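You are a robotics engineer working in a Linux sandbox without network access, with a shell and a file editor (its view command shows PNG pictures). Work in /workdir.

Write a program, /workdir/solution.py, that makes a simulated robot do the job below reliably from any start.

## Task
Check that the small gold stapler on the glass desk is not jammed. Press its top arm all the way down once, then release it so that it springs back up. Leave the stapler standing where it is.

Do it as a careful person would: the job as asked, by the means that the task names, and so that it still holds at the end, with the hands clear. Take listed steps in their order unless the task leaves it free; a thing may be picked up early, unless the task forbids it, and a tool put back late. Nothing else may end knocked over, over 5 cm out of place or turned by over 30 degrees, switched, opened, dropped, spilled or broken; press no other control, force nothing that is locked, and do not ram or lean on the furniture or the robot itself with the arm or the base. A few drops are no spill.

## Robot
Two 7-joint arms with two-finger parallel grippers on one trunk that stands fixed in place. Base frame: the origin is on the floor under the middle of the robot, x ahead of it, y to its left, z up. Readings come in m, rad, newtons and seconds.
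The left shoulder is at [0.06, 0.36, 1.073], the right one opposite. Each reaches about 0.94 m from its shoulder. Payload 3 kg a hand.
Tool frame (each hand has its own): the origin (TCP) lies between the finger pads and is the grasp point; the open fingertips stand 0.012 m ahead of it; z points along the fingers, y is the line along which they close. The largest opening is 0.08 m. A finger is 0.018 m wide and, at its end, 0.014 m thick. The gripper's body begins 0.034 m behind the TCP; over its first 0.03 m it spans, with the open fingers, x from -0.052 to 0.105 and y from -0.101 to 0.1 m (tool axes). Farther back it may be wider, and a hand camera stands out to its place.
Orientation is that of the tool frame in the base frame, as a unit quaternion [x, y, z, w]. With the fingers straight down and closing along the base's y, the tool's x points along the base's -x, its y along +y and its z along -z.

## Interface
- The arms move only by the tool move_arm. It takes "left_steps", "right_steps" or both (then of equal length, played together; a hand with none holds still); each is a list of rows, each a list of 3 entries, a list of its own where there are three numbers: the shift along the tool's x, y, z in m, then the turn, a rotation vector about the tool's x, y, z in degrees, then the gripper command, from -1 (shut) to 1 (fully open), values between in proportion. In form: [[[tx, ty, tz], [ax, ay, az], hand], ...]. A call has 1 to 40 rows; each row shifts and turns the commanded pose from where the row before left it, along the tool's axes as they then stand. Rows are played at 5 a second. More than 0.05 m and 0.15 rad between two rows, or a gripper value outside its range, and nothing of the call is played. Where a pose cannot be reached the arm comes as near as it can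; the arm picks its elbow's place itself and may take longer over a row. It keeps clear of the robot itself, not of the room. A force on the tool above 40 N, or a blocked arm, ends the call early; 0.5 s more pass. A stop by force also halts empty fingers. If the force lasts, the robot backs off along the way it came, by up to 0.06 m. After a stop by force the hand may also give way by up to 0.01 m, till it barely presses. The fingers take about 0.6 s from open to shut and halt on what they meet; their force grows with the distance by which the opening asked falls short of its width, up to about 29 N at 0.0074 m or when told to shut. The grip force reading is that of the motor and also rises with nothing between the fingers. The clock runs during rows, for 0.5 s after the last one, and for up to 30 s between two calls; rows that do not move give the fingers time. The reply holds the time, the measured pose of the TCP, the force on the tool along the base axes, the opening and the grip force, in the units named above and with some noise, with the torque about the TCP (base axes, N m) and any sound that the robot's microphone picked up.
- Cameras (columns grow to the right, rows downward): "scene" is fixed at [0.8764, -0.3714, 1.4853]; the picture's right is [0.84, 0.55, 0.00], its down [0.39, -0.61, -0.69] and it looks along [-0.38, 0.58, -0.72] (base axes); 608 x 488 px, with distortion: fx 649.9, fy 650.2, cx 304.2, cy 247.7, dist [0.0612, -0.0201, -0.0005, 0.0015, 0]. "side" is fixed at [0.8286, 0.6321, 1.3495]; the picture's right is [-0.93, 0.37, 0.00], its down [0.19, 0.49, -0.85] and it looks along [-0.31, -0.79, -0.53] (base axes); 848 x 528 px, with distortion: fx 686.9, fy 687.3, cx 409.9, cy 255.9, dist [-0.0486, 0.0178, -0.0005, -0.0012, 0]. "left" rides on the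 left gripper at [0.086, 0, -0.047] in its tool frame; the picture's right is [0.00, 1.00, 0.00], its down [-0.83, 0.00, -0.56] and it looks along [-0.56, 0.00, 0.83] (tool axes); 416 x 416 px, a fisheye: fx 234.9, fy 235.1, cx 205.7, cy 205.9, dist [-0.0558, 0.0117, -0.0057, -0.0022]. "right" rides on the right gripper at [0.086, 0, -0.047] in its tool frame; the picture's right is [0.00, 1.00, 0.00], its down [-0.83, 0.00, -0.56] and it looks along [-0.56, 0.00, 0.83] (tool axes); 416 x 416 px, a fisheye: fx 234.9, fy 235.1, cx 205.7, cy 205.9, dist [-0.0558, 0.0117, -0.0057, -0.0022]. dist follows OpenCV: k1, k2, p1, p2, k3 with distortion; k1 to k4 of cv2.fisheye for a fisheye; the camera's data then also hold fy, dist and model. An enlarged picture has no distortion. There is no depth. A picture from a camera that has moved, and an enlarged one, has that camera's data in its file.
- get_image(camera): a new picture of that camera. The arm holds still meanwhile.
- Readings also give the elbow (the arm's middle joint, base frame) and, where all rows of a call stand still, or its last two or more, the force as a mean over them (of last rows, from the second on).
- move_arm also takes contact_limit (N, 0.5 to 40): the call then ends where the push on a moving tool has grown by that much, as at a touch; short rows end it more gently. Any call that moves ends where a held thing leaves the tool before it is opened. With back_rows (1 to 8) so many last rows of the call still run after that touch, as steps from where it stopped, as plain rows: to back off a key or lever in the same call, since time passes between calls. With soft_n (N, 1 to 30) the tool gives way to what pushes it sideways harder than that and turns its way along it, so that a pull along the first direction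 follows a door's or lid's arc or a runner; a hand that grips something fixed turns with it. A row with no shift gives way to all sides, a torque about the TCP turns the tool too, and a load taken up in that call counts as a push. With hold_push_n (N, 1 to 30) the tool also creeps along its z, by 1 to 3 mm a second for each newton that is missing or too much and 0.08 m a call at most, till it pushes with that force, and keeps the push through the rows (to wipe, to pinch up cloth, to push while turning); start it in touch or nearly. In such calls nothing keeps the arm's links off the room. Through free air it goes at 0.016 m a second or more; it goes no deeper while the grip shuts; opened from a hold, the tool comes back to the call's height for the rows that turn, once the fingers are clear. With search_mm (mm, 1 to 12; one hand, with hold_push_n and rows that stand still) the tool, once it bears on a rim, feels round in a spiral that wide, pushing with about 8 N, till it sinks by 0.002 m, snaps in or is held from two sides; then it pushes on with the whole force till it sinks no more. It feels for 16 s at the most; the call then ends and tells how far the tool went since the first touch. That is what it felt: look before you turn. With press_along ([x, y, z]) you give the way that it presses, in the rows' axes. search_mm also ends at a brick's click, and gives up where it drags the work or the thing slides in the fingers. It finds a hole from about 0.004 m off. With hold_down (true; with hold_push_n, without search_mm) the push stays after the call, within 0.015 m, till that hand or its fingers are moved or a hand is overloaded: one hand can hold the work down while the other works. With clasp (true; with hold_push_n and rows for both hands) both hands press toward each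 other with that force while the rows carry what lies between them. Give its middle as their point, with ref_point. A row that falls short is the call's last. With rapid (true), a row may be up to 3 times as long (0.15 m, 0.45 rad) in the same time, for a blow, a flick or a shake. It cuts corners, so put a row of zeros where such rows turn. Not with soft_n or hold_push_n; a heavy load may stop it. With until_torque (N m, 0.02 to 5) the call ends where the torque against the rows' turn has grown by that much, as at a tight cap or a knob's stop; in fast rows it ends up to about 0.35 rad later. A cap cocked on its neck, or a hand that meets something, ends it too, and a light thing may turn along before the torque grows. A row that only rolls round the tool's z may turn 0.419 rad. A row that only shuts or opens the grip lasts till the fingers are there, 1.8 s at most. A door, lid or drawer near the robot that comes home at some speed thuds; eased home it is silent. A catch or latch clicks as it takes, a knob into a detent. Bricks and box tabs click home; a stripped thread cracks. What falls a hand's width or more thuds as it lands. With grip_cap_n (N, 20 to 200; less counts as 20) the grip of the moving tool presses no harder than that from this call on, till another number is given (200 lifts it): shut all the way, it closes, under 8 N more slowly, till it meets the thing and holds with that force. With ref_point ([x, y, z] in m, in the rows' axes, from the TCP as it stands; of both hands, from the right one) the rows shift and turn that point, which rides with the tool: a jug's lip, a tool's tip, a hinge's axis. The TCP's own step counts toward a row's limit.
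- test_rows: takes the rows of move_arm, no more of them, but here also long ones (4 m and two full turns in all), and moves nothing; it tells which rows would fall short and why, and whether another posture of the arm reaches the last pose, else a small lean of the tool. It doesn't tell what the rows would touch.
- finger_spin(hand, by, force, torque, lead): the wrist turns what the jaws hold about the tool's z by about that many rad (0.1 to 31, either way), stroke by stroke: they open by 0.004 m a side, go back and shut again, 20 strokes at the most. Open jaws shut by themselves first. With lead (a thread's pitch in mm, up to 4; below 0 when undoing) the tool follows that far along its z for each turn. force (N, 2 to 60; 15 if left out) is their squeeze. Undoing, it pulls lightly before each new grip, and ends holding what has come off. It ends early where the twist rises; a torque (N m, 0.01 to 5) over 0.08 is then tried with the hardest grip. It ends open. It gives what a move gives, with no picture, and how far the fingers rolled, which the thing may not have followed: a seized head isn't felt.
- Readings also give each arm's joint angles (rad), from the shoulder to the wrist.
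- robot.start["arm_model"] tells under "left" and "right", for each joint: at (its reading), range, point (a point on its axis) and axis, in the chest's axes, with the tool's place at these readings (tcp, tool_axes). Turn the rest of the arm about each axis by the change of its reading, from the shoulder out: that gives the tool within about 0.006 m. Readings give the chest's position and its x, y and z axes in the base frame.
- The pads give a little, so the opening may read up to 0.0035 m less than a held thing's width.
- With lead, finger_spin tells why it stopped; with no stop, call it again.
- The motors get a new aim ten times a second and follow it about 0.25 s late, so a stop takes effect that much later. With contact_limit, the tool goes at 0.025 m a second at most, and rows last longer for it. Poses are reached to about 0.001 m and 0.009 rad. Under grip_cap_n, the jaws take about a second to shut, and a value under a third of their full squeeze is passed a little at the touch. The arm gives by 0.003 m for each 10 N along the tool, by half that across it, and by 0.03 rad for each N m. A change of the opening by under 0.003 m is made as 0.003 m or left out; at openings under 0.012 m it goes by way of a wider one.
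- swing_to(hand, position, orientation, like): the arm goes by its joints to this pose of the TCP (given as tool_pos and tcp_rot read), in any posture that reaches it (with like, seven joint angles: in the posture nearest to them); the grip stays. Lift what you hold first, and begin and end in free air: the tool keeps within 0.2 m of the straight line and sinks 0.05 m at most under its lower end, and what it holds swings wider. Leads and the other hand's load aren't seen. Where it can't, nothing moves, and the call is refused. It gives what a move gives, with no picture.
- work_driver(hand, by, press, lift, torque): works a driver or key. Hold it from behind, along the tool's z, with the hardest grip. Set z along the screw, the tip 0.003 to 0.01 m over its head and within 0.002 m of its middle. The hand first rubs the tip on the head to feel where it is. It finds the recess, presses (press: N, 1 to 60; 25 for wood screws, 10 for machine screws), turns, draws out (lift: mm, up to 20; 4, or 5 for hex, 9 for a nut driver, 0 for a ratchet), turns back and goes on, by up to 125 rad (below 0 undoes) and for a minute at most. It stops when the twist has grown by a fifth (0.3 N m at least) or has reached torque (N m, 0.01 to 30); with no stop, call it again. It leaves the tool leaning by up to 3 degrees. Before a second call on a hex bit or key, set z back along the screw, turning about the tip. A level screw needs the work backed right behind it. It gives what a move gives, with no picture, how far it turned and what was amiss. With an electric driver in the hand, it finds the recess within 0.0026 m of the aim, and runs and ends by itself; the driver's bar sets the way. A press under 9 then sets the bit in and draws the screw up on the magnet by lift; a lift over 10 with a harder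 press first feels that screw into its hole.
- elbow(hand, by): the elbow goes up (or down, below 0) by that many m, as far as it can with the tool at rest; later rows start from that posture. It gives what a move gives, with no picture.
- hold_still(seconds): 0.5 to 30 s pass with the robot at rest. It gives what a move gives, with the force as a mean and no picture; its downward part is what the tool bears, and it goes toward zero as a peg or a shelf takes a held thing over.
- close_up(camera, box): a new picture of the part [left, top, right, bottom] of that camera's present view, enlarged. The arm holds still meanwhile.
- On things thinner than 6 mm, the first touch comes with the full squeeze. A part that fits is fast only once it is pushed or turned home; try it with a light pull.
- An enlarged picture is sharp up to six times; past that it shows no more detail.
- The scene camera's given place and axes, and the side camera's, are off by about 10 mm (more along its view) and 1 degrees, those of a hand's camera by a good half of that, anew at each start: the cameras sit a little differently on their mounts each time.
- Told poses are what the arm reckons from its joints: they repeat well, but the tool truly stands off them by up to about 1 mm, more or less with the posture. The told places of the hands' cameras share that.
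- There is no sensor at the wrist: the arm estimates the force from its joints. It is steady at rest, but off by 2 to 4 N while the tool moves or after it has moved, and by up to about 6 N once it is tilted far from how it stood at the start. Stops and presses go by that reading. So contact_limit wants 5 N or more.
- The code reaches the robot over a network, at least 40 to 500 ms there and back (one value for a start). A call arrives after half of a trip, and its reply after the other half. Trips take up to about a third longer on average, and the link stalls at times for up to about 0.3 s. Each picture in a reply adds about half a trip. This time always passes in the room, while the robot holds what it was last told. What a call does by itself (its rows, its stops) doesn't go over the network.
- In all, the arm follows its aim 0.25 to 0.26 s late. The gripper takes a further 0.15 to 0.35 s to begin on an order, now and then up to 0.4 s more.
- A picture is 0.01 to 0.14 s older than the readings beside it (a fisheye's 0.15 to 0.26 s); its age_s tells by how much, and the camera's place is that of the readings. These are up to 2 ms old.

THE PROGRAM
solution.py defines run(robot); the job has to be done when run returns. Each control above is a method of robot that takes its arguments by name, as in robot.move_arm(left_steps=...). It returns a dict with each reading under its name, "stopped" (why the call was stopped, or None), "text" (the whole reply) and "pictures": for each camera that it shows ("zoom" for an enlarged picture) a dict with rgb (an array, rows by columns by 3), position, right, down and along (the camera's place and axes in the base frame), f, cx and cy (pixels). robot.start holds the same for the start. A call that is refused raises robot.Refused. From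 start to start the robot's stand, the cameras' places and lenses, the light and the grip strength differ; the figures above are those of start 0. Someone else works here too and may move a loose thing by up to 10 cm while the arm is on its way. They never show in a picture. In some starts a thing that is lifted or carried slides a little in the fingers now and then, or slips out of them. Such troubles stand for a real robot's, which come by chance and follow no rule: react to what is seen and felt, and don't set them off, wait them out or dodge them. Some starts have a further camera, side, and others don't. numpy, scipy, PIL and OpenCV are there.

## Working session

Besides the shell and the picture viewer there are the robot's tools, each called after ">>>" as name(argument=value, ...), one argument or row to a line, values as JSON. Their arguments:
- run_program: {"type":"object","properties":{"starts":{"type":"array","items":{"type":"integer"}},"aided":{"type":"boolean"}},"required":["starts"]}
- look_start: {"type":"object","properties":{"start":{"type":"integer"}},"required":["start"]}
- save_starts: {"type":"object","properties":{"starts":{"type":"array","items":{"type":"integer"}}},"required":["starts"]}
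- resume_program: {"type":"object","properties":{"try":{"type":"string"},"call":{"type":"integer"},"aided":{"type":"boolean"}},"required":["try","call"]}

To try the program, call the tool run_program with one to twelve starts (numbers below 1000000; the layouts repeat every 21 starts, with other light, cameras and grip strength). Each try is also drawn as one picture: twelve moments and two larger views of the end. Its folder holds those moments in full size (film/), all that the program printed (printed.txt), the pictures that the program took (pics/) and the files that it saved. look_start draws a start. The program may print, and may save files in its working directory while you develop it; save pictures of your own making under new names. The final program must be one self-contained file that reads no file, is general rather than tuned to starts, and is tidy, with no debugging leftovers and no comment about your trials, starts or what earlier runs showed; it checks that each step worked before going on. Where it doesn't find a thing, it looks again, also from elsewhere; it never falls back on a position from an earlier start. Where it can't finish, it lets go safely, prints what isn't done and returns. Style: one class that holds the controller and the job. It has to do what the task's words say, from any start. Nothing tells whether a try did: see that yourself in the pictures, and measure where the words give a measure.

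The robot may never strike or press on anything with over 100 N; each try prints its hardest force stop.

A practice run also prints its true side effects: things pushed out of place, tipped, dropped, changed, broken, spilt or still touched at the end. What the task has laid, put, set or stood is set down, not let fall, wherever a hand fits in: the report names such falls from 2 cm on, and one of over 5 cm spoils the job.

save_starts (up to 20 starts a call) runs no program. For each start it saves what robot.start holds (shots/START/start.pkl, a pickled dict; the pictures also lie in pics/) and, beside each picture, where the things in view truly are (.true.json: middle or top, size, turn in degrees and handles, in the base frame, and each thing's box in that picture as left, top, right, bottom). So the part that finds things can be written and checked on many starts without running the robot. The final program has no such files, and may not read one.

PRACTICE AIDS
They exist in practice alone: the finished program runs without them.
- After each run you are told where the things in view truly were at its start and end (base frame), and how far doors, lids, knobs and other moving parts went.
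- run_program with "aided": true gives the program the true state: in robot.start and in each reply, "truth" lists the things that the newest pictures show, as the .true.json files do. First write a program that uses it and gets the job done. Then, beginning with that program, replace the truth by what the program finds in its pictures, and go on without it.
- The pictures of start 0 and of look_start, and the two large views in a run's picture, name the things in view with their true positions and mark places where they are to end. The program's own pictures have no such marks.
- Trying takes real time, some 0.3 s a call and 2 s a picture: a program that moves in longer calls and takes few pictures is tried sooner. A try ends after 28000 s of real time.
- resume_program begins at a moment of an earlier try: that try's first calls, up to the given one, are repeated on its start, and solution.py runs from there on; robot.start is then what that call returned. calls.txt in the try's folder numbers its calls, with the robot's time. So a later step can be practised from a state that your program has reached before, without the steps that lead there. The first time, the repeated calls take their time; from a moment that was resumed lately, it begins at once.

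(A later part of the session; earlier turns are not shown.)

View /workdir/dev/m1.png

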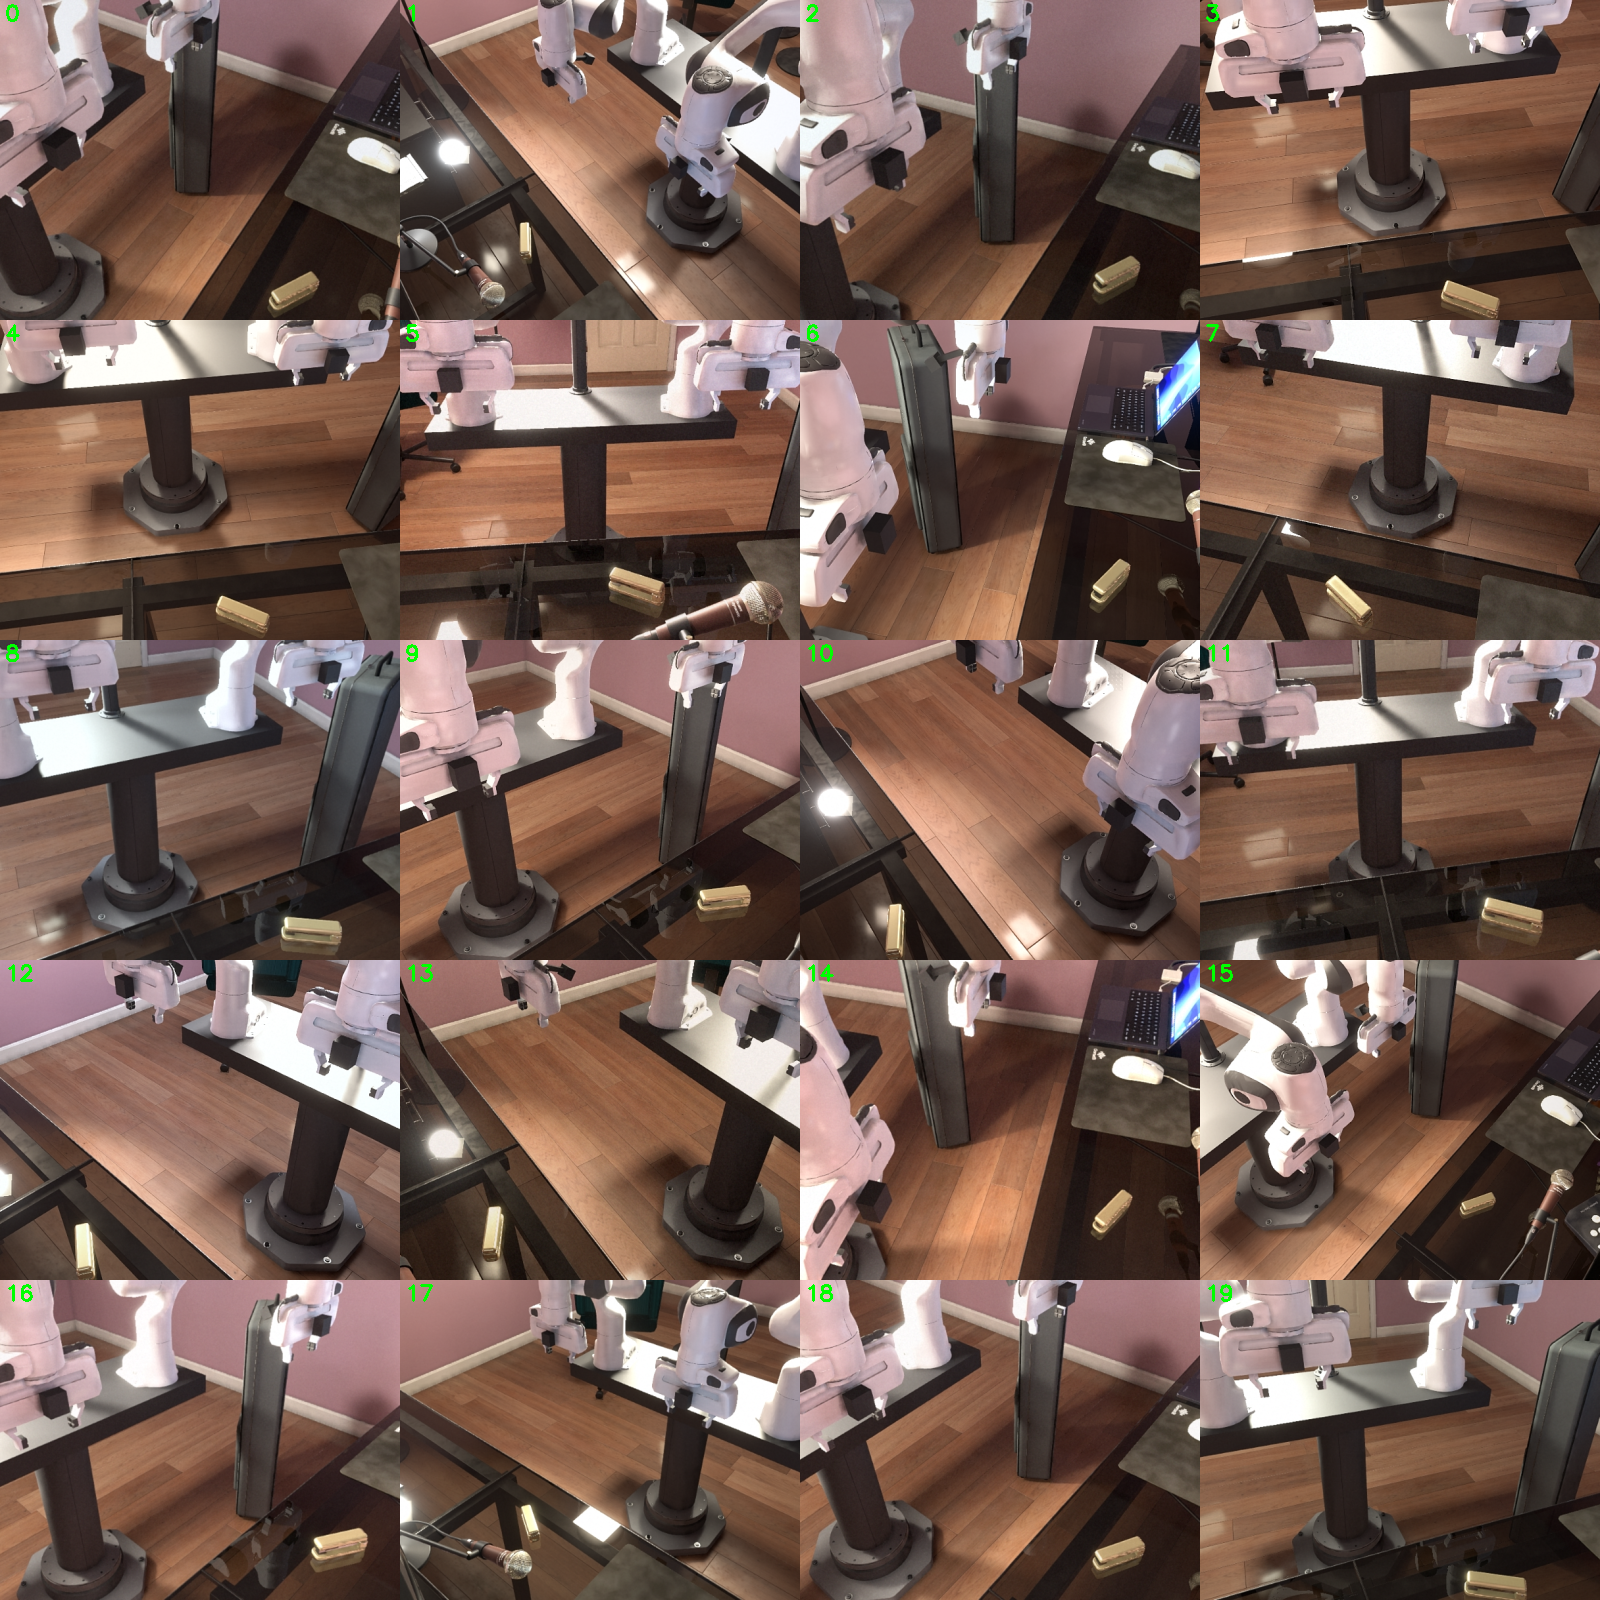

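```bash
cd /workdir; cat > dev/crops.py <<'E'
import pickle, sys, cv2, json, numpy as np
ims=[]
for cam in ['scene','side']:
  for i in range(20):
    d=pickle.load(open(f'shots/{i}/start.pkl','rb'))
    t=[x for x in json.load(open(f'shots/{i}/pics/000_{cam}.true.json'))['things'] if x['name']=='stapler arm'][0]
    b=t['box']; cx,cy=(b[0]+b[2])/2,(b[1]+b[3])/2+5
    im=cv2.getRectSubPix(d['pictures'][cam]['rgb'][:,:,::-1].copy(),(120,120),(cx,cy))
    im=cv2.resize(im,(240,240),interpolation=cv2.INTER_CUBIC);cv2.putText(im,f'{cam}{i}',(5,20),0,0.5,(0,255,0),1); ims.append(im)
cv2.imwrite('dev/m2.png',np.vstack([np.hstack(ims[k:k+8]) for k in range(0,len(ims),8)]))
E
python3 dev/crops.py
cat > solution.py <<'E'
import numpy as np, pickle
from scipy.spatial.transform import Rotation as R

def pose(r,h): return np.array(r[h+'_tool_pos']), R.from_quat(r[h+'_tcp_rot'])
def rows(p0,r0,p1,r1,g,step=0.03,turn=0.12):
    rv=(r0.inv()*r1).as_rotvec()
    n=max(1,int(np.ceil(max(np.linalg.norm(p1-p0)/step,np.linalg.norm(rv)/turn))))
    out=[];r=r0
    for k in range(n):
        out.append([r.inv().apply((p1-p0)/n).tolist(),np.degrees(rv/n).tolist(),g]); r=r*R.from_rotvec(rv/n)
    return out
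def lean(az,t):
    z=np.array([np.sin(t)*np.cos(az),np.sin(t)*np.sin(az),-np.cos(t)])
    x=np.array([np.cos(t)*np.cos(az),np.cos(t)*np.sin(az),np.sin(t)])
    return R.from_matrix(np.column_stack([x,np.cross(z,x),z]))
def run(robot):
    log=[]
    def show(r,tag):
        log.append((tag,r)); print('--',tag,r['stopped'],list(r.get('pictures',{})), r.get('left_tool_pos'),r.get('left_wrist_force'),r.get('left_joint angles'),[(t['name'],t.get('now'),t['centre']) for t in r.get('truth',[]) if 'stapler' in t['name']] if isinstance(r.get('truth'),list) else r.get('truth'))
        return r
    s=robot.start
    print(s['truth'])
    tr=s['truth']
    if isinstance(tr,dict): tr=tr.get('things',tr)
    arm=[t for t in tr if t['name']=='stapler arm'][0]
    H=np.array(arm['handles'][0]); C=np.array(arm['centre'])
    for cam in ('scene','side'):
        p=s['pictures'][cam]; d=C-p['position']
        u=p['cx']+p['f']*d@p['right']/(d@p['along']); v=p['cy']+p['f']*d@p['down']/(d@p['along'])
        r=robot.close_up(camera=cam,box=[int(u-70),int(min(v-50,p['rgb'].shape[0]-110)),int(u+70),int(min(v+60,p['rgb'].shape[0]))]); show(r,'zoom'); print({k:v for k,v in r['pictures']['zoom'].items() if k!='rgb'}, r['pictures']['zoom']['rgb'].shape); print(r['text'])
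    az=np.arctan2(H[1]-0.36,H[0]-0.06)
    r=robot.move_arm(left_steps=[[[0,0,0],[0,0,20],-1]]*9); show(r,'roll'); print(r['text'])
    p,q=pose(r,'left')
    Q=lean(az,np.radians(42))
    u=np.array([np.cos(az),np.sin(az),0])
    for P in (H+[0,0,0.16]-0.08*u,H+[0,0,0.10]-0.02*u,H+[0,0,0.05]-0.005*u):
        rw=rows(p,q,P,Q,-1)
        print(robot.test_rows(left_steps=rw)['text'])
        r=robot.move_arm(left_steps=rw); show(r,'go'); p,q=P,Q
        show(robot.get_image(camera='left'),'img')
        show(robot.close_up(camera='left',box=[108,108,308,308]),'zoom')
    P=H+[0,0,0.02]-0.002*u
    r=robot.move_arm(left_steps=rows(p,q,P,Q,-1,step=0.01)); show(r,'near'); p=P
    for k in range(22):
        P=p+[0,0,-0.001]
        r=robot.move_arm(left_steps=rows(p,q,P,Q,-1)+[[[0,0,0],[0,0,0],-1]]*2); show(r,f'step {P[2]:.4f}'); p=P
        if r['stopped'] or abs(r['left_wrist_force'][2])>30: break
    print(r['text'])
    for cam in ('scene','side','left'): show(robot.get_image(camera=cam),'img')
    r=robot.move_arm(left_steps=rows(p,q,p+[0,0,0.06]-0.01*u,Q,-1,step=0.01)); show(r,'up')
    pickle.dump(log,open('log.pkl','wb'))
E
```

```text
(no output)
```

View /workdir/dev/m2.png

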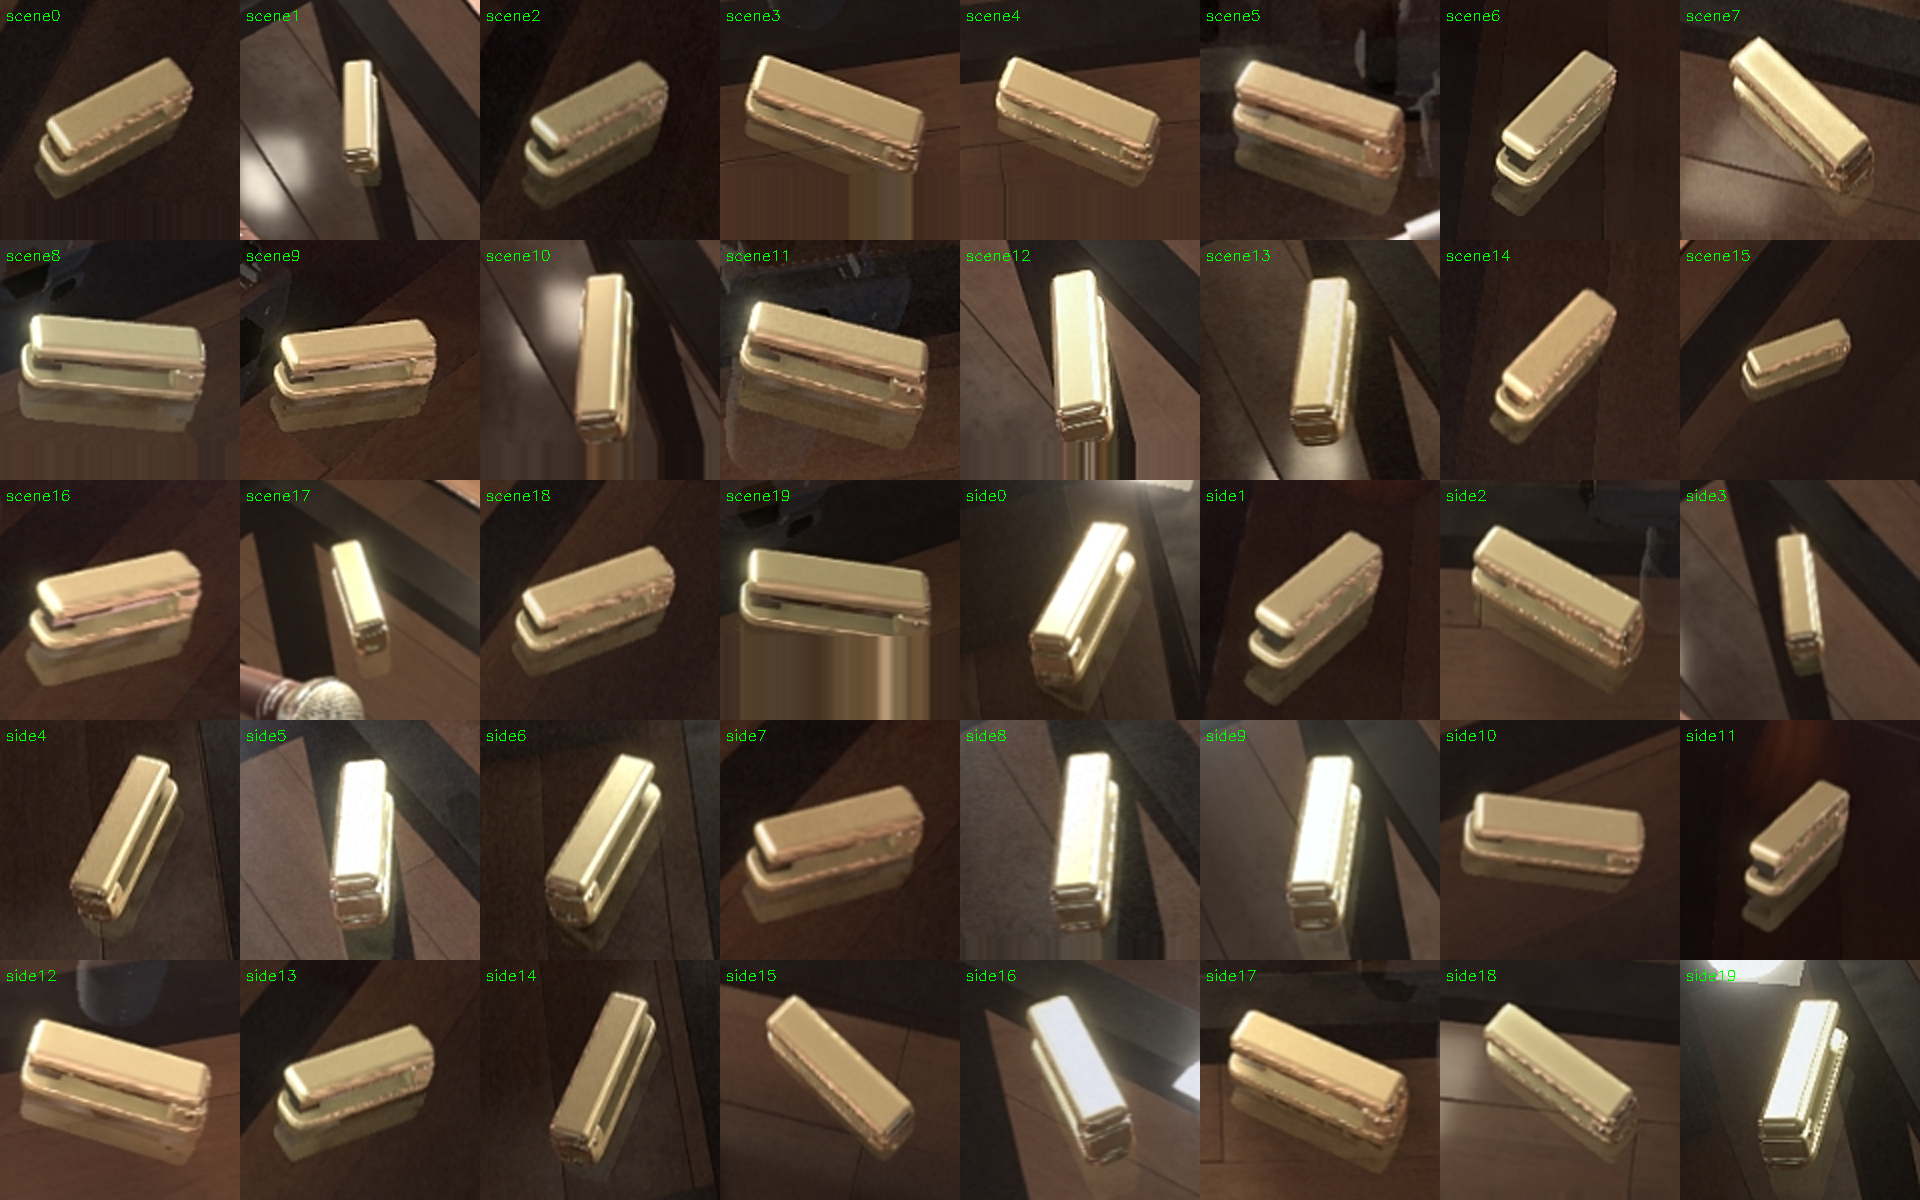

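>>> run_program(
  starts=[2],
  aided=true,
)

```text
start 2: the program ran to its end; ended at 39 s after 42 calls; force stops 0; side effects: none; picture: runs/002_start2/film.png
truly, at the start (base frame, m): stapler arm middle [0.889, 0.049, 0.786], turned to -0.0 degrees (shut 0.0, open 5.0)
truly, at the end (base frame, m): stapler arm middle [0.886, 0.05, 0.786], turned to -0.0 degrees (shut 0.0, open 5.0); small stapler middle [0.887, 0.051, 0.771], turned -30.0 degrees; microphone plug release tab middle [1.043, 0.037, 0.844], slid to -0.0 (shut 0.0, open 0.002); microphone plug middle [1.043, 0.029, 0.831], turned -176.0 degrees; microphone middle [1.037, 0.121, 0.86], turned -176.0 degrees; microphone grille middle [1.033, 0.186, 0.881], turned -176.0 degrees; microphone arm middle [1.108, -0.024, 0.862], turned to 0.0 degrees (shut 0.0, open 120.0); microphone stand middle [1.135, -0.11, 0.806], turned -90.0 degrees; next button middle [1.162, 0.163, 0.781], slid to -0.0 (shut 0.0, open 0.002); record button middle [1.151, 0.206, 0.779], slid to -0.0 (shut 0.0, open 0.002); play button middle [1.173, 0.182, 0.782], slid to -0.0 (shut 0.0, open 0.002); stop button middle [1.181, 0.202, 0.782], slid to -0.0 (shut 0.0, open 0.002); microphone cord middle [1.21, -0.079, 0.769]; recording controller middle [1.207, 0.197, 0.777], turned -111.0 degrees; mouse mat middle [0.908, 0.423, 0.761], turned -90.0 degrees
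truly, parts that move: stapler arm turns from 0 (shut) to 5 (open) degrees: -0 at the start, -0 to 4.3 on the way, -0 at the end; microphone arm turns from 0 (shut) to 120 (open) degrees: 0 at the start, 0 to 0 on the way, 0 at the end; microphone plug release tab slides from 0 (shut) to 2 (open) mm: -0 at the start, -0 to -0 on the way, -0 at the end; play button slides from 0 (shut) to 2 (open) mm: -0 at the start, -0 to -0 on the way, -0 at the end; loop button slides from 0 (shut) to 2 (open) mm: -0 at the start, -0 to -0 on the way, -0 at the end; stop button slides from 0 (shut) to 2 (open) mm: -0 at the start, -0 to -0 on the way, -0 at the end; arm button slides from 0 (shut) to 2 (open) mm: -0 at the start, -0 to -0 on the way, -0 at the end; mark button slides from 0 (shut) to 2 (open) mm: -0 at the start, -0 to -0 on the way, -0 at the end
71])]
-- step 0.7950 None [] [0.8729, 0.0233, 0.8041] [-0.6, -0.5, 10.2] [0.344, 1.306, 0.063, 0.953, -0.19, 0.145, -3.018] [('stapler arm', 3.2, [0.89, 0.049, 0.784]), ('small stapler', None, [0.891, 0.05, 0.771])]
-- step 0.7940 None [] [0.8728, 0.0233, 0.8035] [-1.5, -0.5, 10.6] [0.346, 1.307, 0.063, 0.951, -0.19, 0.143, -3.018] [('stapler arm', 3.6, [0.89, 0.049, 0.783]), ('small stapler', None, [0.891, 0.05, 0.771])]
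-- step 0.7930 None [] [0.8728, 0.0234, 0.8034] [0.5, -2.1, 11.0] [0.344, 1.307, 0.065, 0.953, -0.19, 0.14, -3.018] [('stapler arm', 3.7, [0.89, 0.049, 0.783]), ('small stapler', None, [0.891, 0.05, 0.771])]
-- step 0.7920 None [] [0.8732, 0.0233, 0.8027] [-1.5, 0.4, 13.4] [0.346, 1.311, 0.063, 0.948, -0.19, 0.143, -3.016] [('stapler arm', 4.2, [0.89, 0.049, 0.783]), ('small stapler', None, [0.891, 0.05, 0.771])]
-- step 0.7910 None [] [0.8731, 0.0233, 0.8026] [0.0, -1.3, 13.8] [0.344, 1.311, 0.063, 0.949, -0.19, 0.14, -3.018] [('stapler arm', 4.3, [0.89, 0.049, 0.783]), ('small stapler', None, [0.891, 0.05, 0.771])]
time_s: 36.5
left_tool_pos: [0.8731, 0.0233, 0.8026]
left_tcp_rot: [0.914, -0.181, 0.357, 0.069]
left_wrist_force: [0.0, -1.3, 13.8]
left_mean force: [-0.06, -1.25, 13.71]
left_moment: [0.01, 0.19, 0.11]
left_opening: 0.0
left_grip_force: 24.0
left_joint angles: [0.344, 1.311, 0.063, 0.949, -0.19, 0.14, -3.018]
left_elbow: [0.366, 0.2449, 1.0748]
right_tool_pos: [0.6118, -0.2403, 1.0472]
right_tcp_rot: [0.0, 1.0, 0.0, 0.0]
right_wrist_force: [-0.4, -1.0, -1.1]
right_mean force: [-0.38, -0.97, -1.05]
right_moment: [-0.05, 0.06, -0.11]
right_opening: 0.0801
right_grip_force: 0.0
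right_joint angles: [0.134, 0.075, 0.08, 2.04, -0.009, 1.026, 0.22]
right_elbow: [0.1641, -0.3391, 1.382]
left joints allow a turn about the tool's z of: [0.873, -5.76]
chest position: [-0.0004, 0.0, 1.073]
chest axes: [[1.0, 0.0, 0.0004], [0.0, 1.0, 0.0], [-0.0004, 0.0, 1.0]]
-- img None ['scene'] None None None [('stapler arm', 4.3, [0.89, 0.049, 0.783]), ('small stapler', None, [0.891, 0.05, 0.771])]
-- img None ['side'] None None None [('stapler arm', 4.3, [0.89, 0.049, 0.783]), ('small stapler', None, [0.891, 0.05, 0.771])]
-- img None ['left'] None None None [('stapler arm', 4.3, [0.89, 0.049, 0.783]), ('small stapler', None, [0.891, 0.05, 0.771])]
-- up None [] [0.862, 0.0281, 0.8515] [-0.4, -1.2, -1.6] [0.353, 1.122, 0.045, 1.164, -0.145, 0.124, -3.04] [('stapler arm', -0.0, [0.886, 0.05, 0.786]), ('small stapler', None, [0.887, 0.051, 0.771])]
```

```bash
cd /workdir; ls runs/002_start2 runs/002_start2/pics runs/002_start2/film; cut -c1-260 runs/002_start2/printed.txt | head -120
```

```text
runs/002_start2:
calls.txt
film
film.png
log.pkl
pics
printed.txt
solution.py

runs/002_start2/film:
00_0s.png
01_6s.png
02_6s.png
03_12s.png
04_17s.png
05_23s.png
06_23s.png
07_29s.png
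08_35s.png
09_37s.png
10_37s.png
11_39s.png

runs/002_start2/pics:
000_left.json
000_left.png
000_right.json
000_right.png
000_scene.json
000_scene.png
000_side.json
000_side.png
001_zoom.json
001_zoom.png
002_zoom.json
002_zoom.png
007_left.json
007_left.png
008_zoom.json
008_zoom.png
011_left.json
011_left.png
012_zoom.json
012_zoom.png
015_left.json
015_left.png
016_zoom.json
016_zoom.png
045_scene.json
045_scene.png
046_side.json
046_side.png
047_left.json
047_left.png
[{'name': 'stapler arm', 'centre': [0.889, 0.049, 0.786], 'handles': [[0.874, 0.021, 0.793]], 'moves': 'turns', 'axis': [0.87, -0.5, 0.0], 'pivot': [0.91, 0.084, 0.778], 'now': -0.0, 'shut_open': [0.0, 5.0]}]
-- zoom None ['zoom'] None None None [('stapler arm', -0.0, [0.889, 0.049, 0.786])]
{'position': array([ 0.9747, -0.5437,  1.3869]), 'right': array([0.8739, 0.4862, 0.    ]), 'down': array([ 0.2731, -0.4909, -0.8273]), 'along': array([-0.4022,  0.7229, -0.5618]), 'f': 2857.2, 'cx': -448.0, 'cy': -425.2, 'age_s': 0.106} (486, 608, 3)
4.40 times; it has an f, cx and cy of its own
-- zoom None ['zoom'] None None None [('stapler arm', -0.0, [0.889, 0.049, 0.786])]
{'position': array([1.2757, 0.0131, 1.4219]), 'right': array([-0.0495,  0.9988,  0.    ]), 'down': array([ 0.6834,  0.0338, -0.7293]), 'along': array([-0.7284, -0.0361, -0.6842]), 'f': 3235.6, 'cx': 175.8, 'cy': -670.5, 'age_s': 0.107} (527, 848, 3)
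4.71 times; it has an f, cx and cy of its own
-- roll None [] [0.5544, 0.2028, 1.0517] [-1.3, 0.5, -0.4] [0.288, -0.065, 0.019, 2.197, 0.002, 1.009, -2.843] [('stapler arm', -0.0, [0.889, 0.049, 0.786])]
time_s: 2.7
left_tool_pos: [0.5544, 0.2028, 1.0517]
left_tcp_rot: [1.0, -0.004, 0.0, 0.0]
left_wrist_force: [-1.3, 0.5, -0.4]
left_moment: [-0.06, 0.05, 0.11]
left_opening: 0.0
left_grip_force: 24.2
left_joint angles: [0.288, -0.065, 0.019, 2.197, 0.002, 1.009, -2.843]
left_elbow: [0.119, 0.341, 1.394]
right_tool_pos: [0.6122, -0.2403, 1.0469]
right_tcp_rot: [0.0, 1.0, 0.0, 0.0]
right_wrist_force: [0.1, 0.0, 0.0]
right_moment: [-0.03, 0.03, 0.04]
right_opening: 0.0801
right_grip_force: 0.0
right_joint angles: [0.134, 0.075, 0.08, 2.04, -0.009, 1.026, 0.22]
right_elbow: [0.1641, -0.3391, 1.382]
left joints allow a turn about the tool's z of: [0.698, -4.887]
chest position: [0.0, 0.0, 1.073]
chest axes: [[1.0, 0.0, 0.0], [0.0, 1.0, 0.0], [0.0, 0.0, 1.0]]
every row is in reach
-- go None [] [0.8005, 0.0538, 0.9529] [0.8, -0.5, -1.8] [0.321, 0.705, 0.059, 1.646, -0.215, 0.059, -2.972] [('stapler arm', -0.0, [0.889, 0.049, 0.786]), ('small stapler', None, [0.89, 0.05, 0.771])]
-- img None ['left'] None None None [('stapler arm', -0.0, [0.889, 0.049, 0.786]), ('small stapler', None, [0.89, 0.05, 0.771])]
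-- zoom None ['zoom'] None None None [('stapler arm', -0.0, [0.889, 0.049, 0.786]), ('small stapler', None, [0.89, 0.05, 0.771])]
every row is in reach
-- go None [] [0.8562, 0.0309, 0.8936] [0.2, -1.5, -0.4] [0.34, 1.005, 0.058, 1.262, -0.162, 0.145, -3.028] [('stapler arm', -0.0, [0.889, 0.049, 0.786]), ('small stapler', None, [0.89, 0.05, 0.771])]
-- img None ['left'] None None None [('stapler arm', -0.0, [0.889, 0.049, 0.786]), ('small stapler', None, [0.89, 0.05, 0.771])]
-- zoom None ['zoom'] None None None [('stapler arm', -0.0, [0.889, 0.049, 0.786]), ('small stapler', None, [0.89, 0.05, 0.771])]
every row is in reach
-- go None [] [0.87, 0.0252, 0.8434] [0.2, 0.2, -1.4] [0.34, 1.178, 0.065, 1.079, -0.176, 0.155, -3.026] [('stapler arm', -0.0, [0.889, 0.049, 0.786]), ('small stapler', None, [0.89, 0.05, 0.771])]
-- img None ['left'] None None None [('stapler arm', -0.0, [0.889, 0.049, 0.786]), ('small stapler', None, [0.89, 0.05, 0.771])]
-- zoom None ['zoom'] None None None [('stapler arm', -0.0, [0.889, 0.049, 0.786]), ('small stapler', None, [0.89, 0.05, 0.771])]
-- near None [] [0.8724, 0.0237, 0.8139] [0.4, -1.1, -0.3] [0.342, 1.271, 0.066, 0.986, -0.185, 0.154, -3.023] [('stapler arm', -0.0, [0.889, 0.049, 0.786]), ('small stapler', None, [0.89, 0.05, 0.771])]
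-- step 0.8120 None [] [0.8726, 0.0236, 0.8118] [0.0, -0.6, -1.8] [0.342, 1.278, 0.066, 0.979, -0.185, 0.155, -3.025] [('stapler arm', -0.0, [0.889, 0.049, 0.786]), ('small stapler', None, [0.89, 0.05, 0.771])]
-- step 0.8110 None [] [0.8726, 0.024, 0.8109] [0.1, -0.7, -1.7] [0.342, 1.279, 0.066, 0.976, -0.185, 0.155, -3.025] [('stapler arm', -0.0, [0.889, 0.049, 0.786]), ('small stapler', None, [0.89, 0.05, 0.771])]
-- step 0.8100 None [] [0.8727, 0.0237, 0.8099] [0.9, 0.1, -0.5] [0.342, 1.283, 0.066, 0.974, -0.185, 0.155, -3.025] [('stapler arm', -0.0, [0.889, 0.049, 0.786]), ('small stapler', None, [0.89, 0.05, 0.771])]
-- step 0.8090 None [] [0.8726, 0.0239, 0.8087] [1.4, -0.3, -0.4] [0.342, 1.286, 0.066, 0.97, -0.185, 0.155, -3.025] [('stapler arm', -0.0, [0.889, 0.049, 0.786]), ('small stapler', None, [0.89, 0.05, 0.771])]
-- step 0.8080 None [] [0.8727, 0.0237, 0.8081] [0.9, 0.2, 0.5] [0.342, 1.288, 0.066, 0.969, -0.185, 0.155, -3.025] [('stapler arm', -0.0, [0.889, 0.049, 0.786]), ('small stapler', None, [0.89, 0.05, 0.771])]
-- step 0.8070 None [] [0.8727, 0.0237, 0.808] [1.0, 0.1, 2.7] [0.342, 1.288, 0.066, 0.967, -0.185, 0.154, -3.023] [('stapler arm', -0.0, [0.889, 0.049, 0.786]), ('small stapler', None, [0.89, 0.05, 0.771])]
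-- step 0.8060 None [] [0.8727, 0.0236, 0.8077] [0.5, -0.1, 4.1] [0.342, 1.29, 0.066, 0.967, -0.185, 0.154, -3.023] [('stapler arm', 0.2, [0.889, 0.049, 0.786]), ('small stapler', None, [0.89, 0.05, 0.771])]
-- step 0.8050 None [] [0.8726, 0.024, 0.8074] [0.1, 0.5, 4.4] [0.342, 1.29, 0.066, 0.969, -0.187, 0.152, -3.023] [('stapler arm', 0.4, [0.889, 0.049, 0.786]), ('small stapler', None, [0.89, 0.05, 0.771])]
-- step 0.8040 None [] [0.8727, 0.0239, 0.8071] [0.6, 0.1, 4.3] [0.342, 1.292, 0.066, 0.967, -0.187, 0.152, -3.023] [('stapler arm', 0.7, [0.889, 0.049, 0.786]), ('small stapler', None, [0.89, 0.05, 0.771])]
-- step 0.8030 None [] [0.8728, 0.0236, 0.8068] [-0.2, -0.3, 5.6] [0.344, 1.293, 0.066, 0.963, -0.187, 0.152, -3.021] [('stapler arm', 1.0, [0.89, 0.049, 0.785]), ('small stapler', None, [0.89, 0.05, 0.771])]
-- step 0.8020 None [] [0.8727, 0.0237, 0.8067] [1.0, -1.7, 5.7] [0.342, 1.293, 0.066, 0.965, -0.187, 0.148, -3.023] [('stapler arm', 1.1, [0.889, 0.049, 0.785]), ('small stapler', None, [0.89, 0.05, 0.771])]
-- step 0.8010 None [] [0.8726, 0.0238, 0.806] [0.7, -2.2, 7.7] [0.342, 1.295, 0.066, 0.963, -0.188, 0.147, -3.023] [('stapler arm', 1.6, [0.889, 0.049, 0.785]), ('small stapler', None, [0.89, 0.05, 0.771])]
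-- step 0.8000 None [] [0.8726, 0.0237, 0.8056] [-0.4, -2.3, 8.6] [0.342, 1.297, 0.066, 0.962, -0.188, 0.147, -3.021] [('stapler arm', 1.9, [0.889, 0.049, 0.785]), ('small stapler', None, [0.89, 0.05, 0.771])]
-- step 0.7990 None [] [0.8728, 0.0236, 0.8055] [-0.6, -1.9, 8.8] [0.342, 1.299, 0.066, 0.962, -0.188, 0.147, -3.021] [('stapler arm', 2.0, [0.89, 0.049, 0.785]), ('small stapler', None, [0.89, 0.05, 0.771])]
-- step 0.7980 None [] [0.8729, 0.0236, 0.8051] [-1.8, -1.5, 9.1] [0.342, 1.3, 0.066, 0.958, -0.188, 0.147, -3.021] [('stapler arm', 2.3, [0.89, 0.049, 0.784]), ('small stapler', None, [0.89, 0.05, 0.771])]
-- step 0.7970 None [] [0.8729, 0.0236, 0.8047] [-1.4, -1.3, 9.4] [0.344, 1.302, 0.066, 0.955, -0.188, 0.147, -3.021] [('stapler arm', 2.7, [0.89, 0.049, 0.784]), ('small stapler', None, [0.891, 0.05, 0.771])]
-- step 0.7960 None [] [0.8729, 0.0235, 0.8045] [0.5, -0.6, 9.3] [0.344, 1.304, 0.065, 0.955, -0.19, 0.145, -3.019] [('stapler arm', 2.8, [0.89, 0.049, 0.784]), ('small stapler', None, [0.891, 0.05, 0.771])]
-- step 0.7950 None [] [0.8729, 0.0233, 0.8041] [-0.6, -0.5, 10.2] [0.344, 1.306, 0.063, 0.953, -0.19, 0.145, -3.018] [('stapler arm', 3.2, [0.89, 0.049, 0.784]), ('small stapler', None, [0.891, 0.05, 0.771])]
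-- step 0.7940 None [] [0.8728, 0.0233, 0.8035] [-1.5, -0.5, 10.6] [0.346, 1.307, 0.063, 0.951, -0.19, 0.143, -3.018] [('stapler arm', 3.6, [0.89, 0.049, 0.783]), ('small stapler', None, [0.891, 0.05, 0.771])]
-- step 0.7930 None [] [0.8728, 0.0234, 0.8034] [0.5, -2.1, 11.0] [0.344, 1.307, 0.065, 0.953, -0.19, 0.14, -3.018] [('stapler arm', 3.7, [0.89, 0.049, 0.783]), ('small stapler', None, [0.891, 0.05, 0.771])]
-- step 0.7920 None [] [0.8732, 0.0233, 0.8027] [-1.5, 0.4, 13.4] [0.346, 1.311, 0.063, 0.948, -0.19, 0.143, -3.016] [('stapler arm', 4.2, [0.89, 0.049, 0.783]), ('small stapler', None, [0.891, 0.05, 0.771])]
-- step 0.7910 None [] [0.8731, 0.0233, 0.8026] [0.0, -1.3, 13.8] [0.344, 1.311, 0.063, 0.949, -0.19, 0.14, -3.018] [('stapler arm', 4.3, [0.89, 0.049, 0.783]), ('small stapler', None, [0.891, 0.05, 0.771])]
time_s: 36.5
left_tool_pos: [0.8731, 0.0233, 0.8026]
left_tcp_rot: [0.914, -0.181, 0.357, 0.069]
left_wrist_force: [0.0, -1.3, 13.8]
left_mean force: [-0.06, -1.25, 13.71]
left_moment: [0.01, 0.19, 0.11]
left_opening: 0.0
left_grip_force: 24.0
left_joint angles: [0.344, 1.311, 0.063, 0.949, -0.19, 0.14, -3.018]
left_elbow: [0.366, 0.2449, 1.0748]
right_tool_pos: [0.6118, -0.2403, 1.0472]
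right_tcp_rot: [0.0, 1.0, 0.0, 0.0]
right_wrist_force: [-0.4, -1.0, -1.1]
right_mean force: [-0.38, -0.97, -1.05]
right_moment: [-0.05, 0.06, -0.11]
right_opening: 0.0801
right_grip_force: 0.0
right_joint angles: [0.134, 0.075, 0.08, 2.04, -0.009, 1.026, 0.22]
right_elbow: [0.1641, -0.3391, 1.382]
left joints allow a turn about the tool's z of: [0.873, -5.76]
chest position: [-0.0004, 0.0, 1.073]
chest axes: [[1.0, 0.0, 0.0004], [0.0, 1.0, 0.0], [-0.0004, 0.0, 1.0]]
-- img None ['scene'] None None None [('stapler arm', 4.3, [0.89, 0.049, 0.783]), ('small stapler', None, [0.891, 0.05, 0.771])]
-- img None ['side'] None None None [('stapler arm', 4.3, [0.89, 0.049, 0.783]), ('small stapler', None, [0.891, 0.05, 0.771])]
-- img None ['left'] None None None [('stapler arm', 4.3, [0.89, 0.049, 0.783]), ('small stapler', None, [0.891, 0.05, 0.771])]
-- up None [] [0.862, 0.0281, 0.8515] [-0.4, -1.2, -1.6] [0.353, 1.122, 0.045, 1.164, -0.145, 0.124, -3.04] [('stapler arm', -0.0, [0.886, 0.05, 0.786]), ('small stapler', None, [0.887, 0.051, 0.771])]
```

View /workdir/runs/002_start2/film.png

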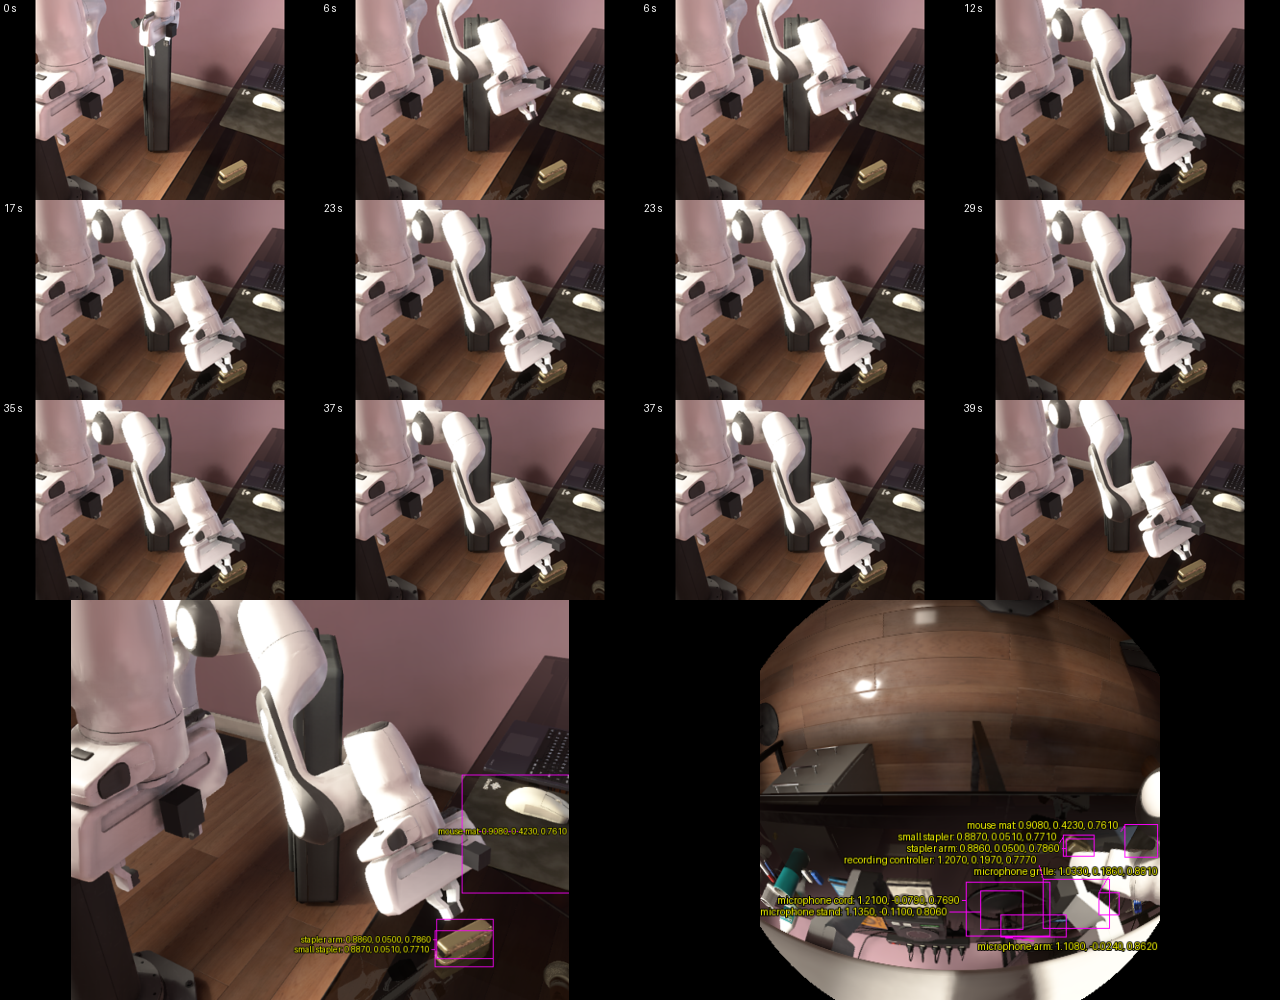

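```bash
cd /workdir/runs/002_start2/pics; python3 -c "
import cv2, numpy as np
f=lambda n,s=(480,480): cv2.resize(cv2.imread(n+'.png'),s,interpolation=cv2.INTER_CUBIC)
a=np.hstack([f(n) for n in ['007_left','011_left','015_left','047_left']])
b=np.hstack([f(n) for n in ['008_zoom','012_zoom','016_zoom','046_side']])
cv2.imwrite('/workdir/dev/m.png',np.vstack([a,b]))
cv2.imwrite('/workdir/dev/m3.png',np.hstack([cv2.imread('001_zoom.png')[:486],cv2.imread('002_zoom.png')[:486]]))
"; cat 008_zoom.json; echo; cat 007_left.json
```

```text
{"position": [0.8295, 0.042, 1.0458], "right": [-0.3806, -0.9248, -0.0006], "down": [-0.9164, 0.3772, -0.134], "along": [0.1241, -0.0504, -0.991], "f": 415.4, "cx": 202.1, "cy": 202.6, "age_s": 0.223}
{"position": [0.8294, 0.0421, 1.0459], "right": [-0.3808, -0.9247, -0.0007], "down": [-0.9163, 0.3775, -0.1338], "along": [0.124, -0.0502, -0.991], "f": 234.9, "cx": 205.7, "cy": 205.9, "fy": 235.1, "dist": [-0.0558, 0.0117, -0.0057, -0.0022], "model": "fisheye", "age_s": 0.203}
```

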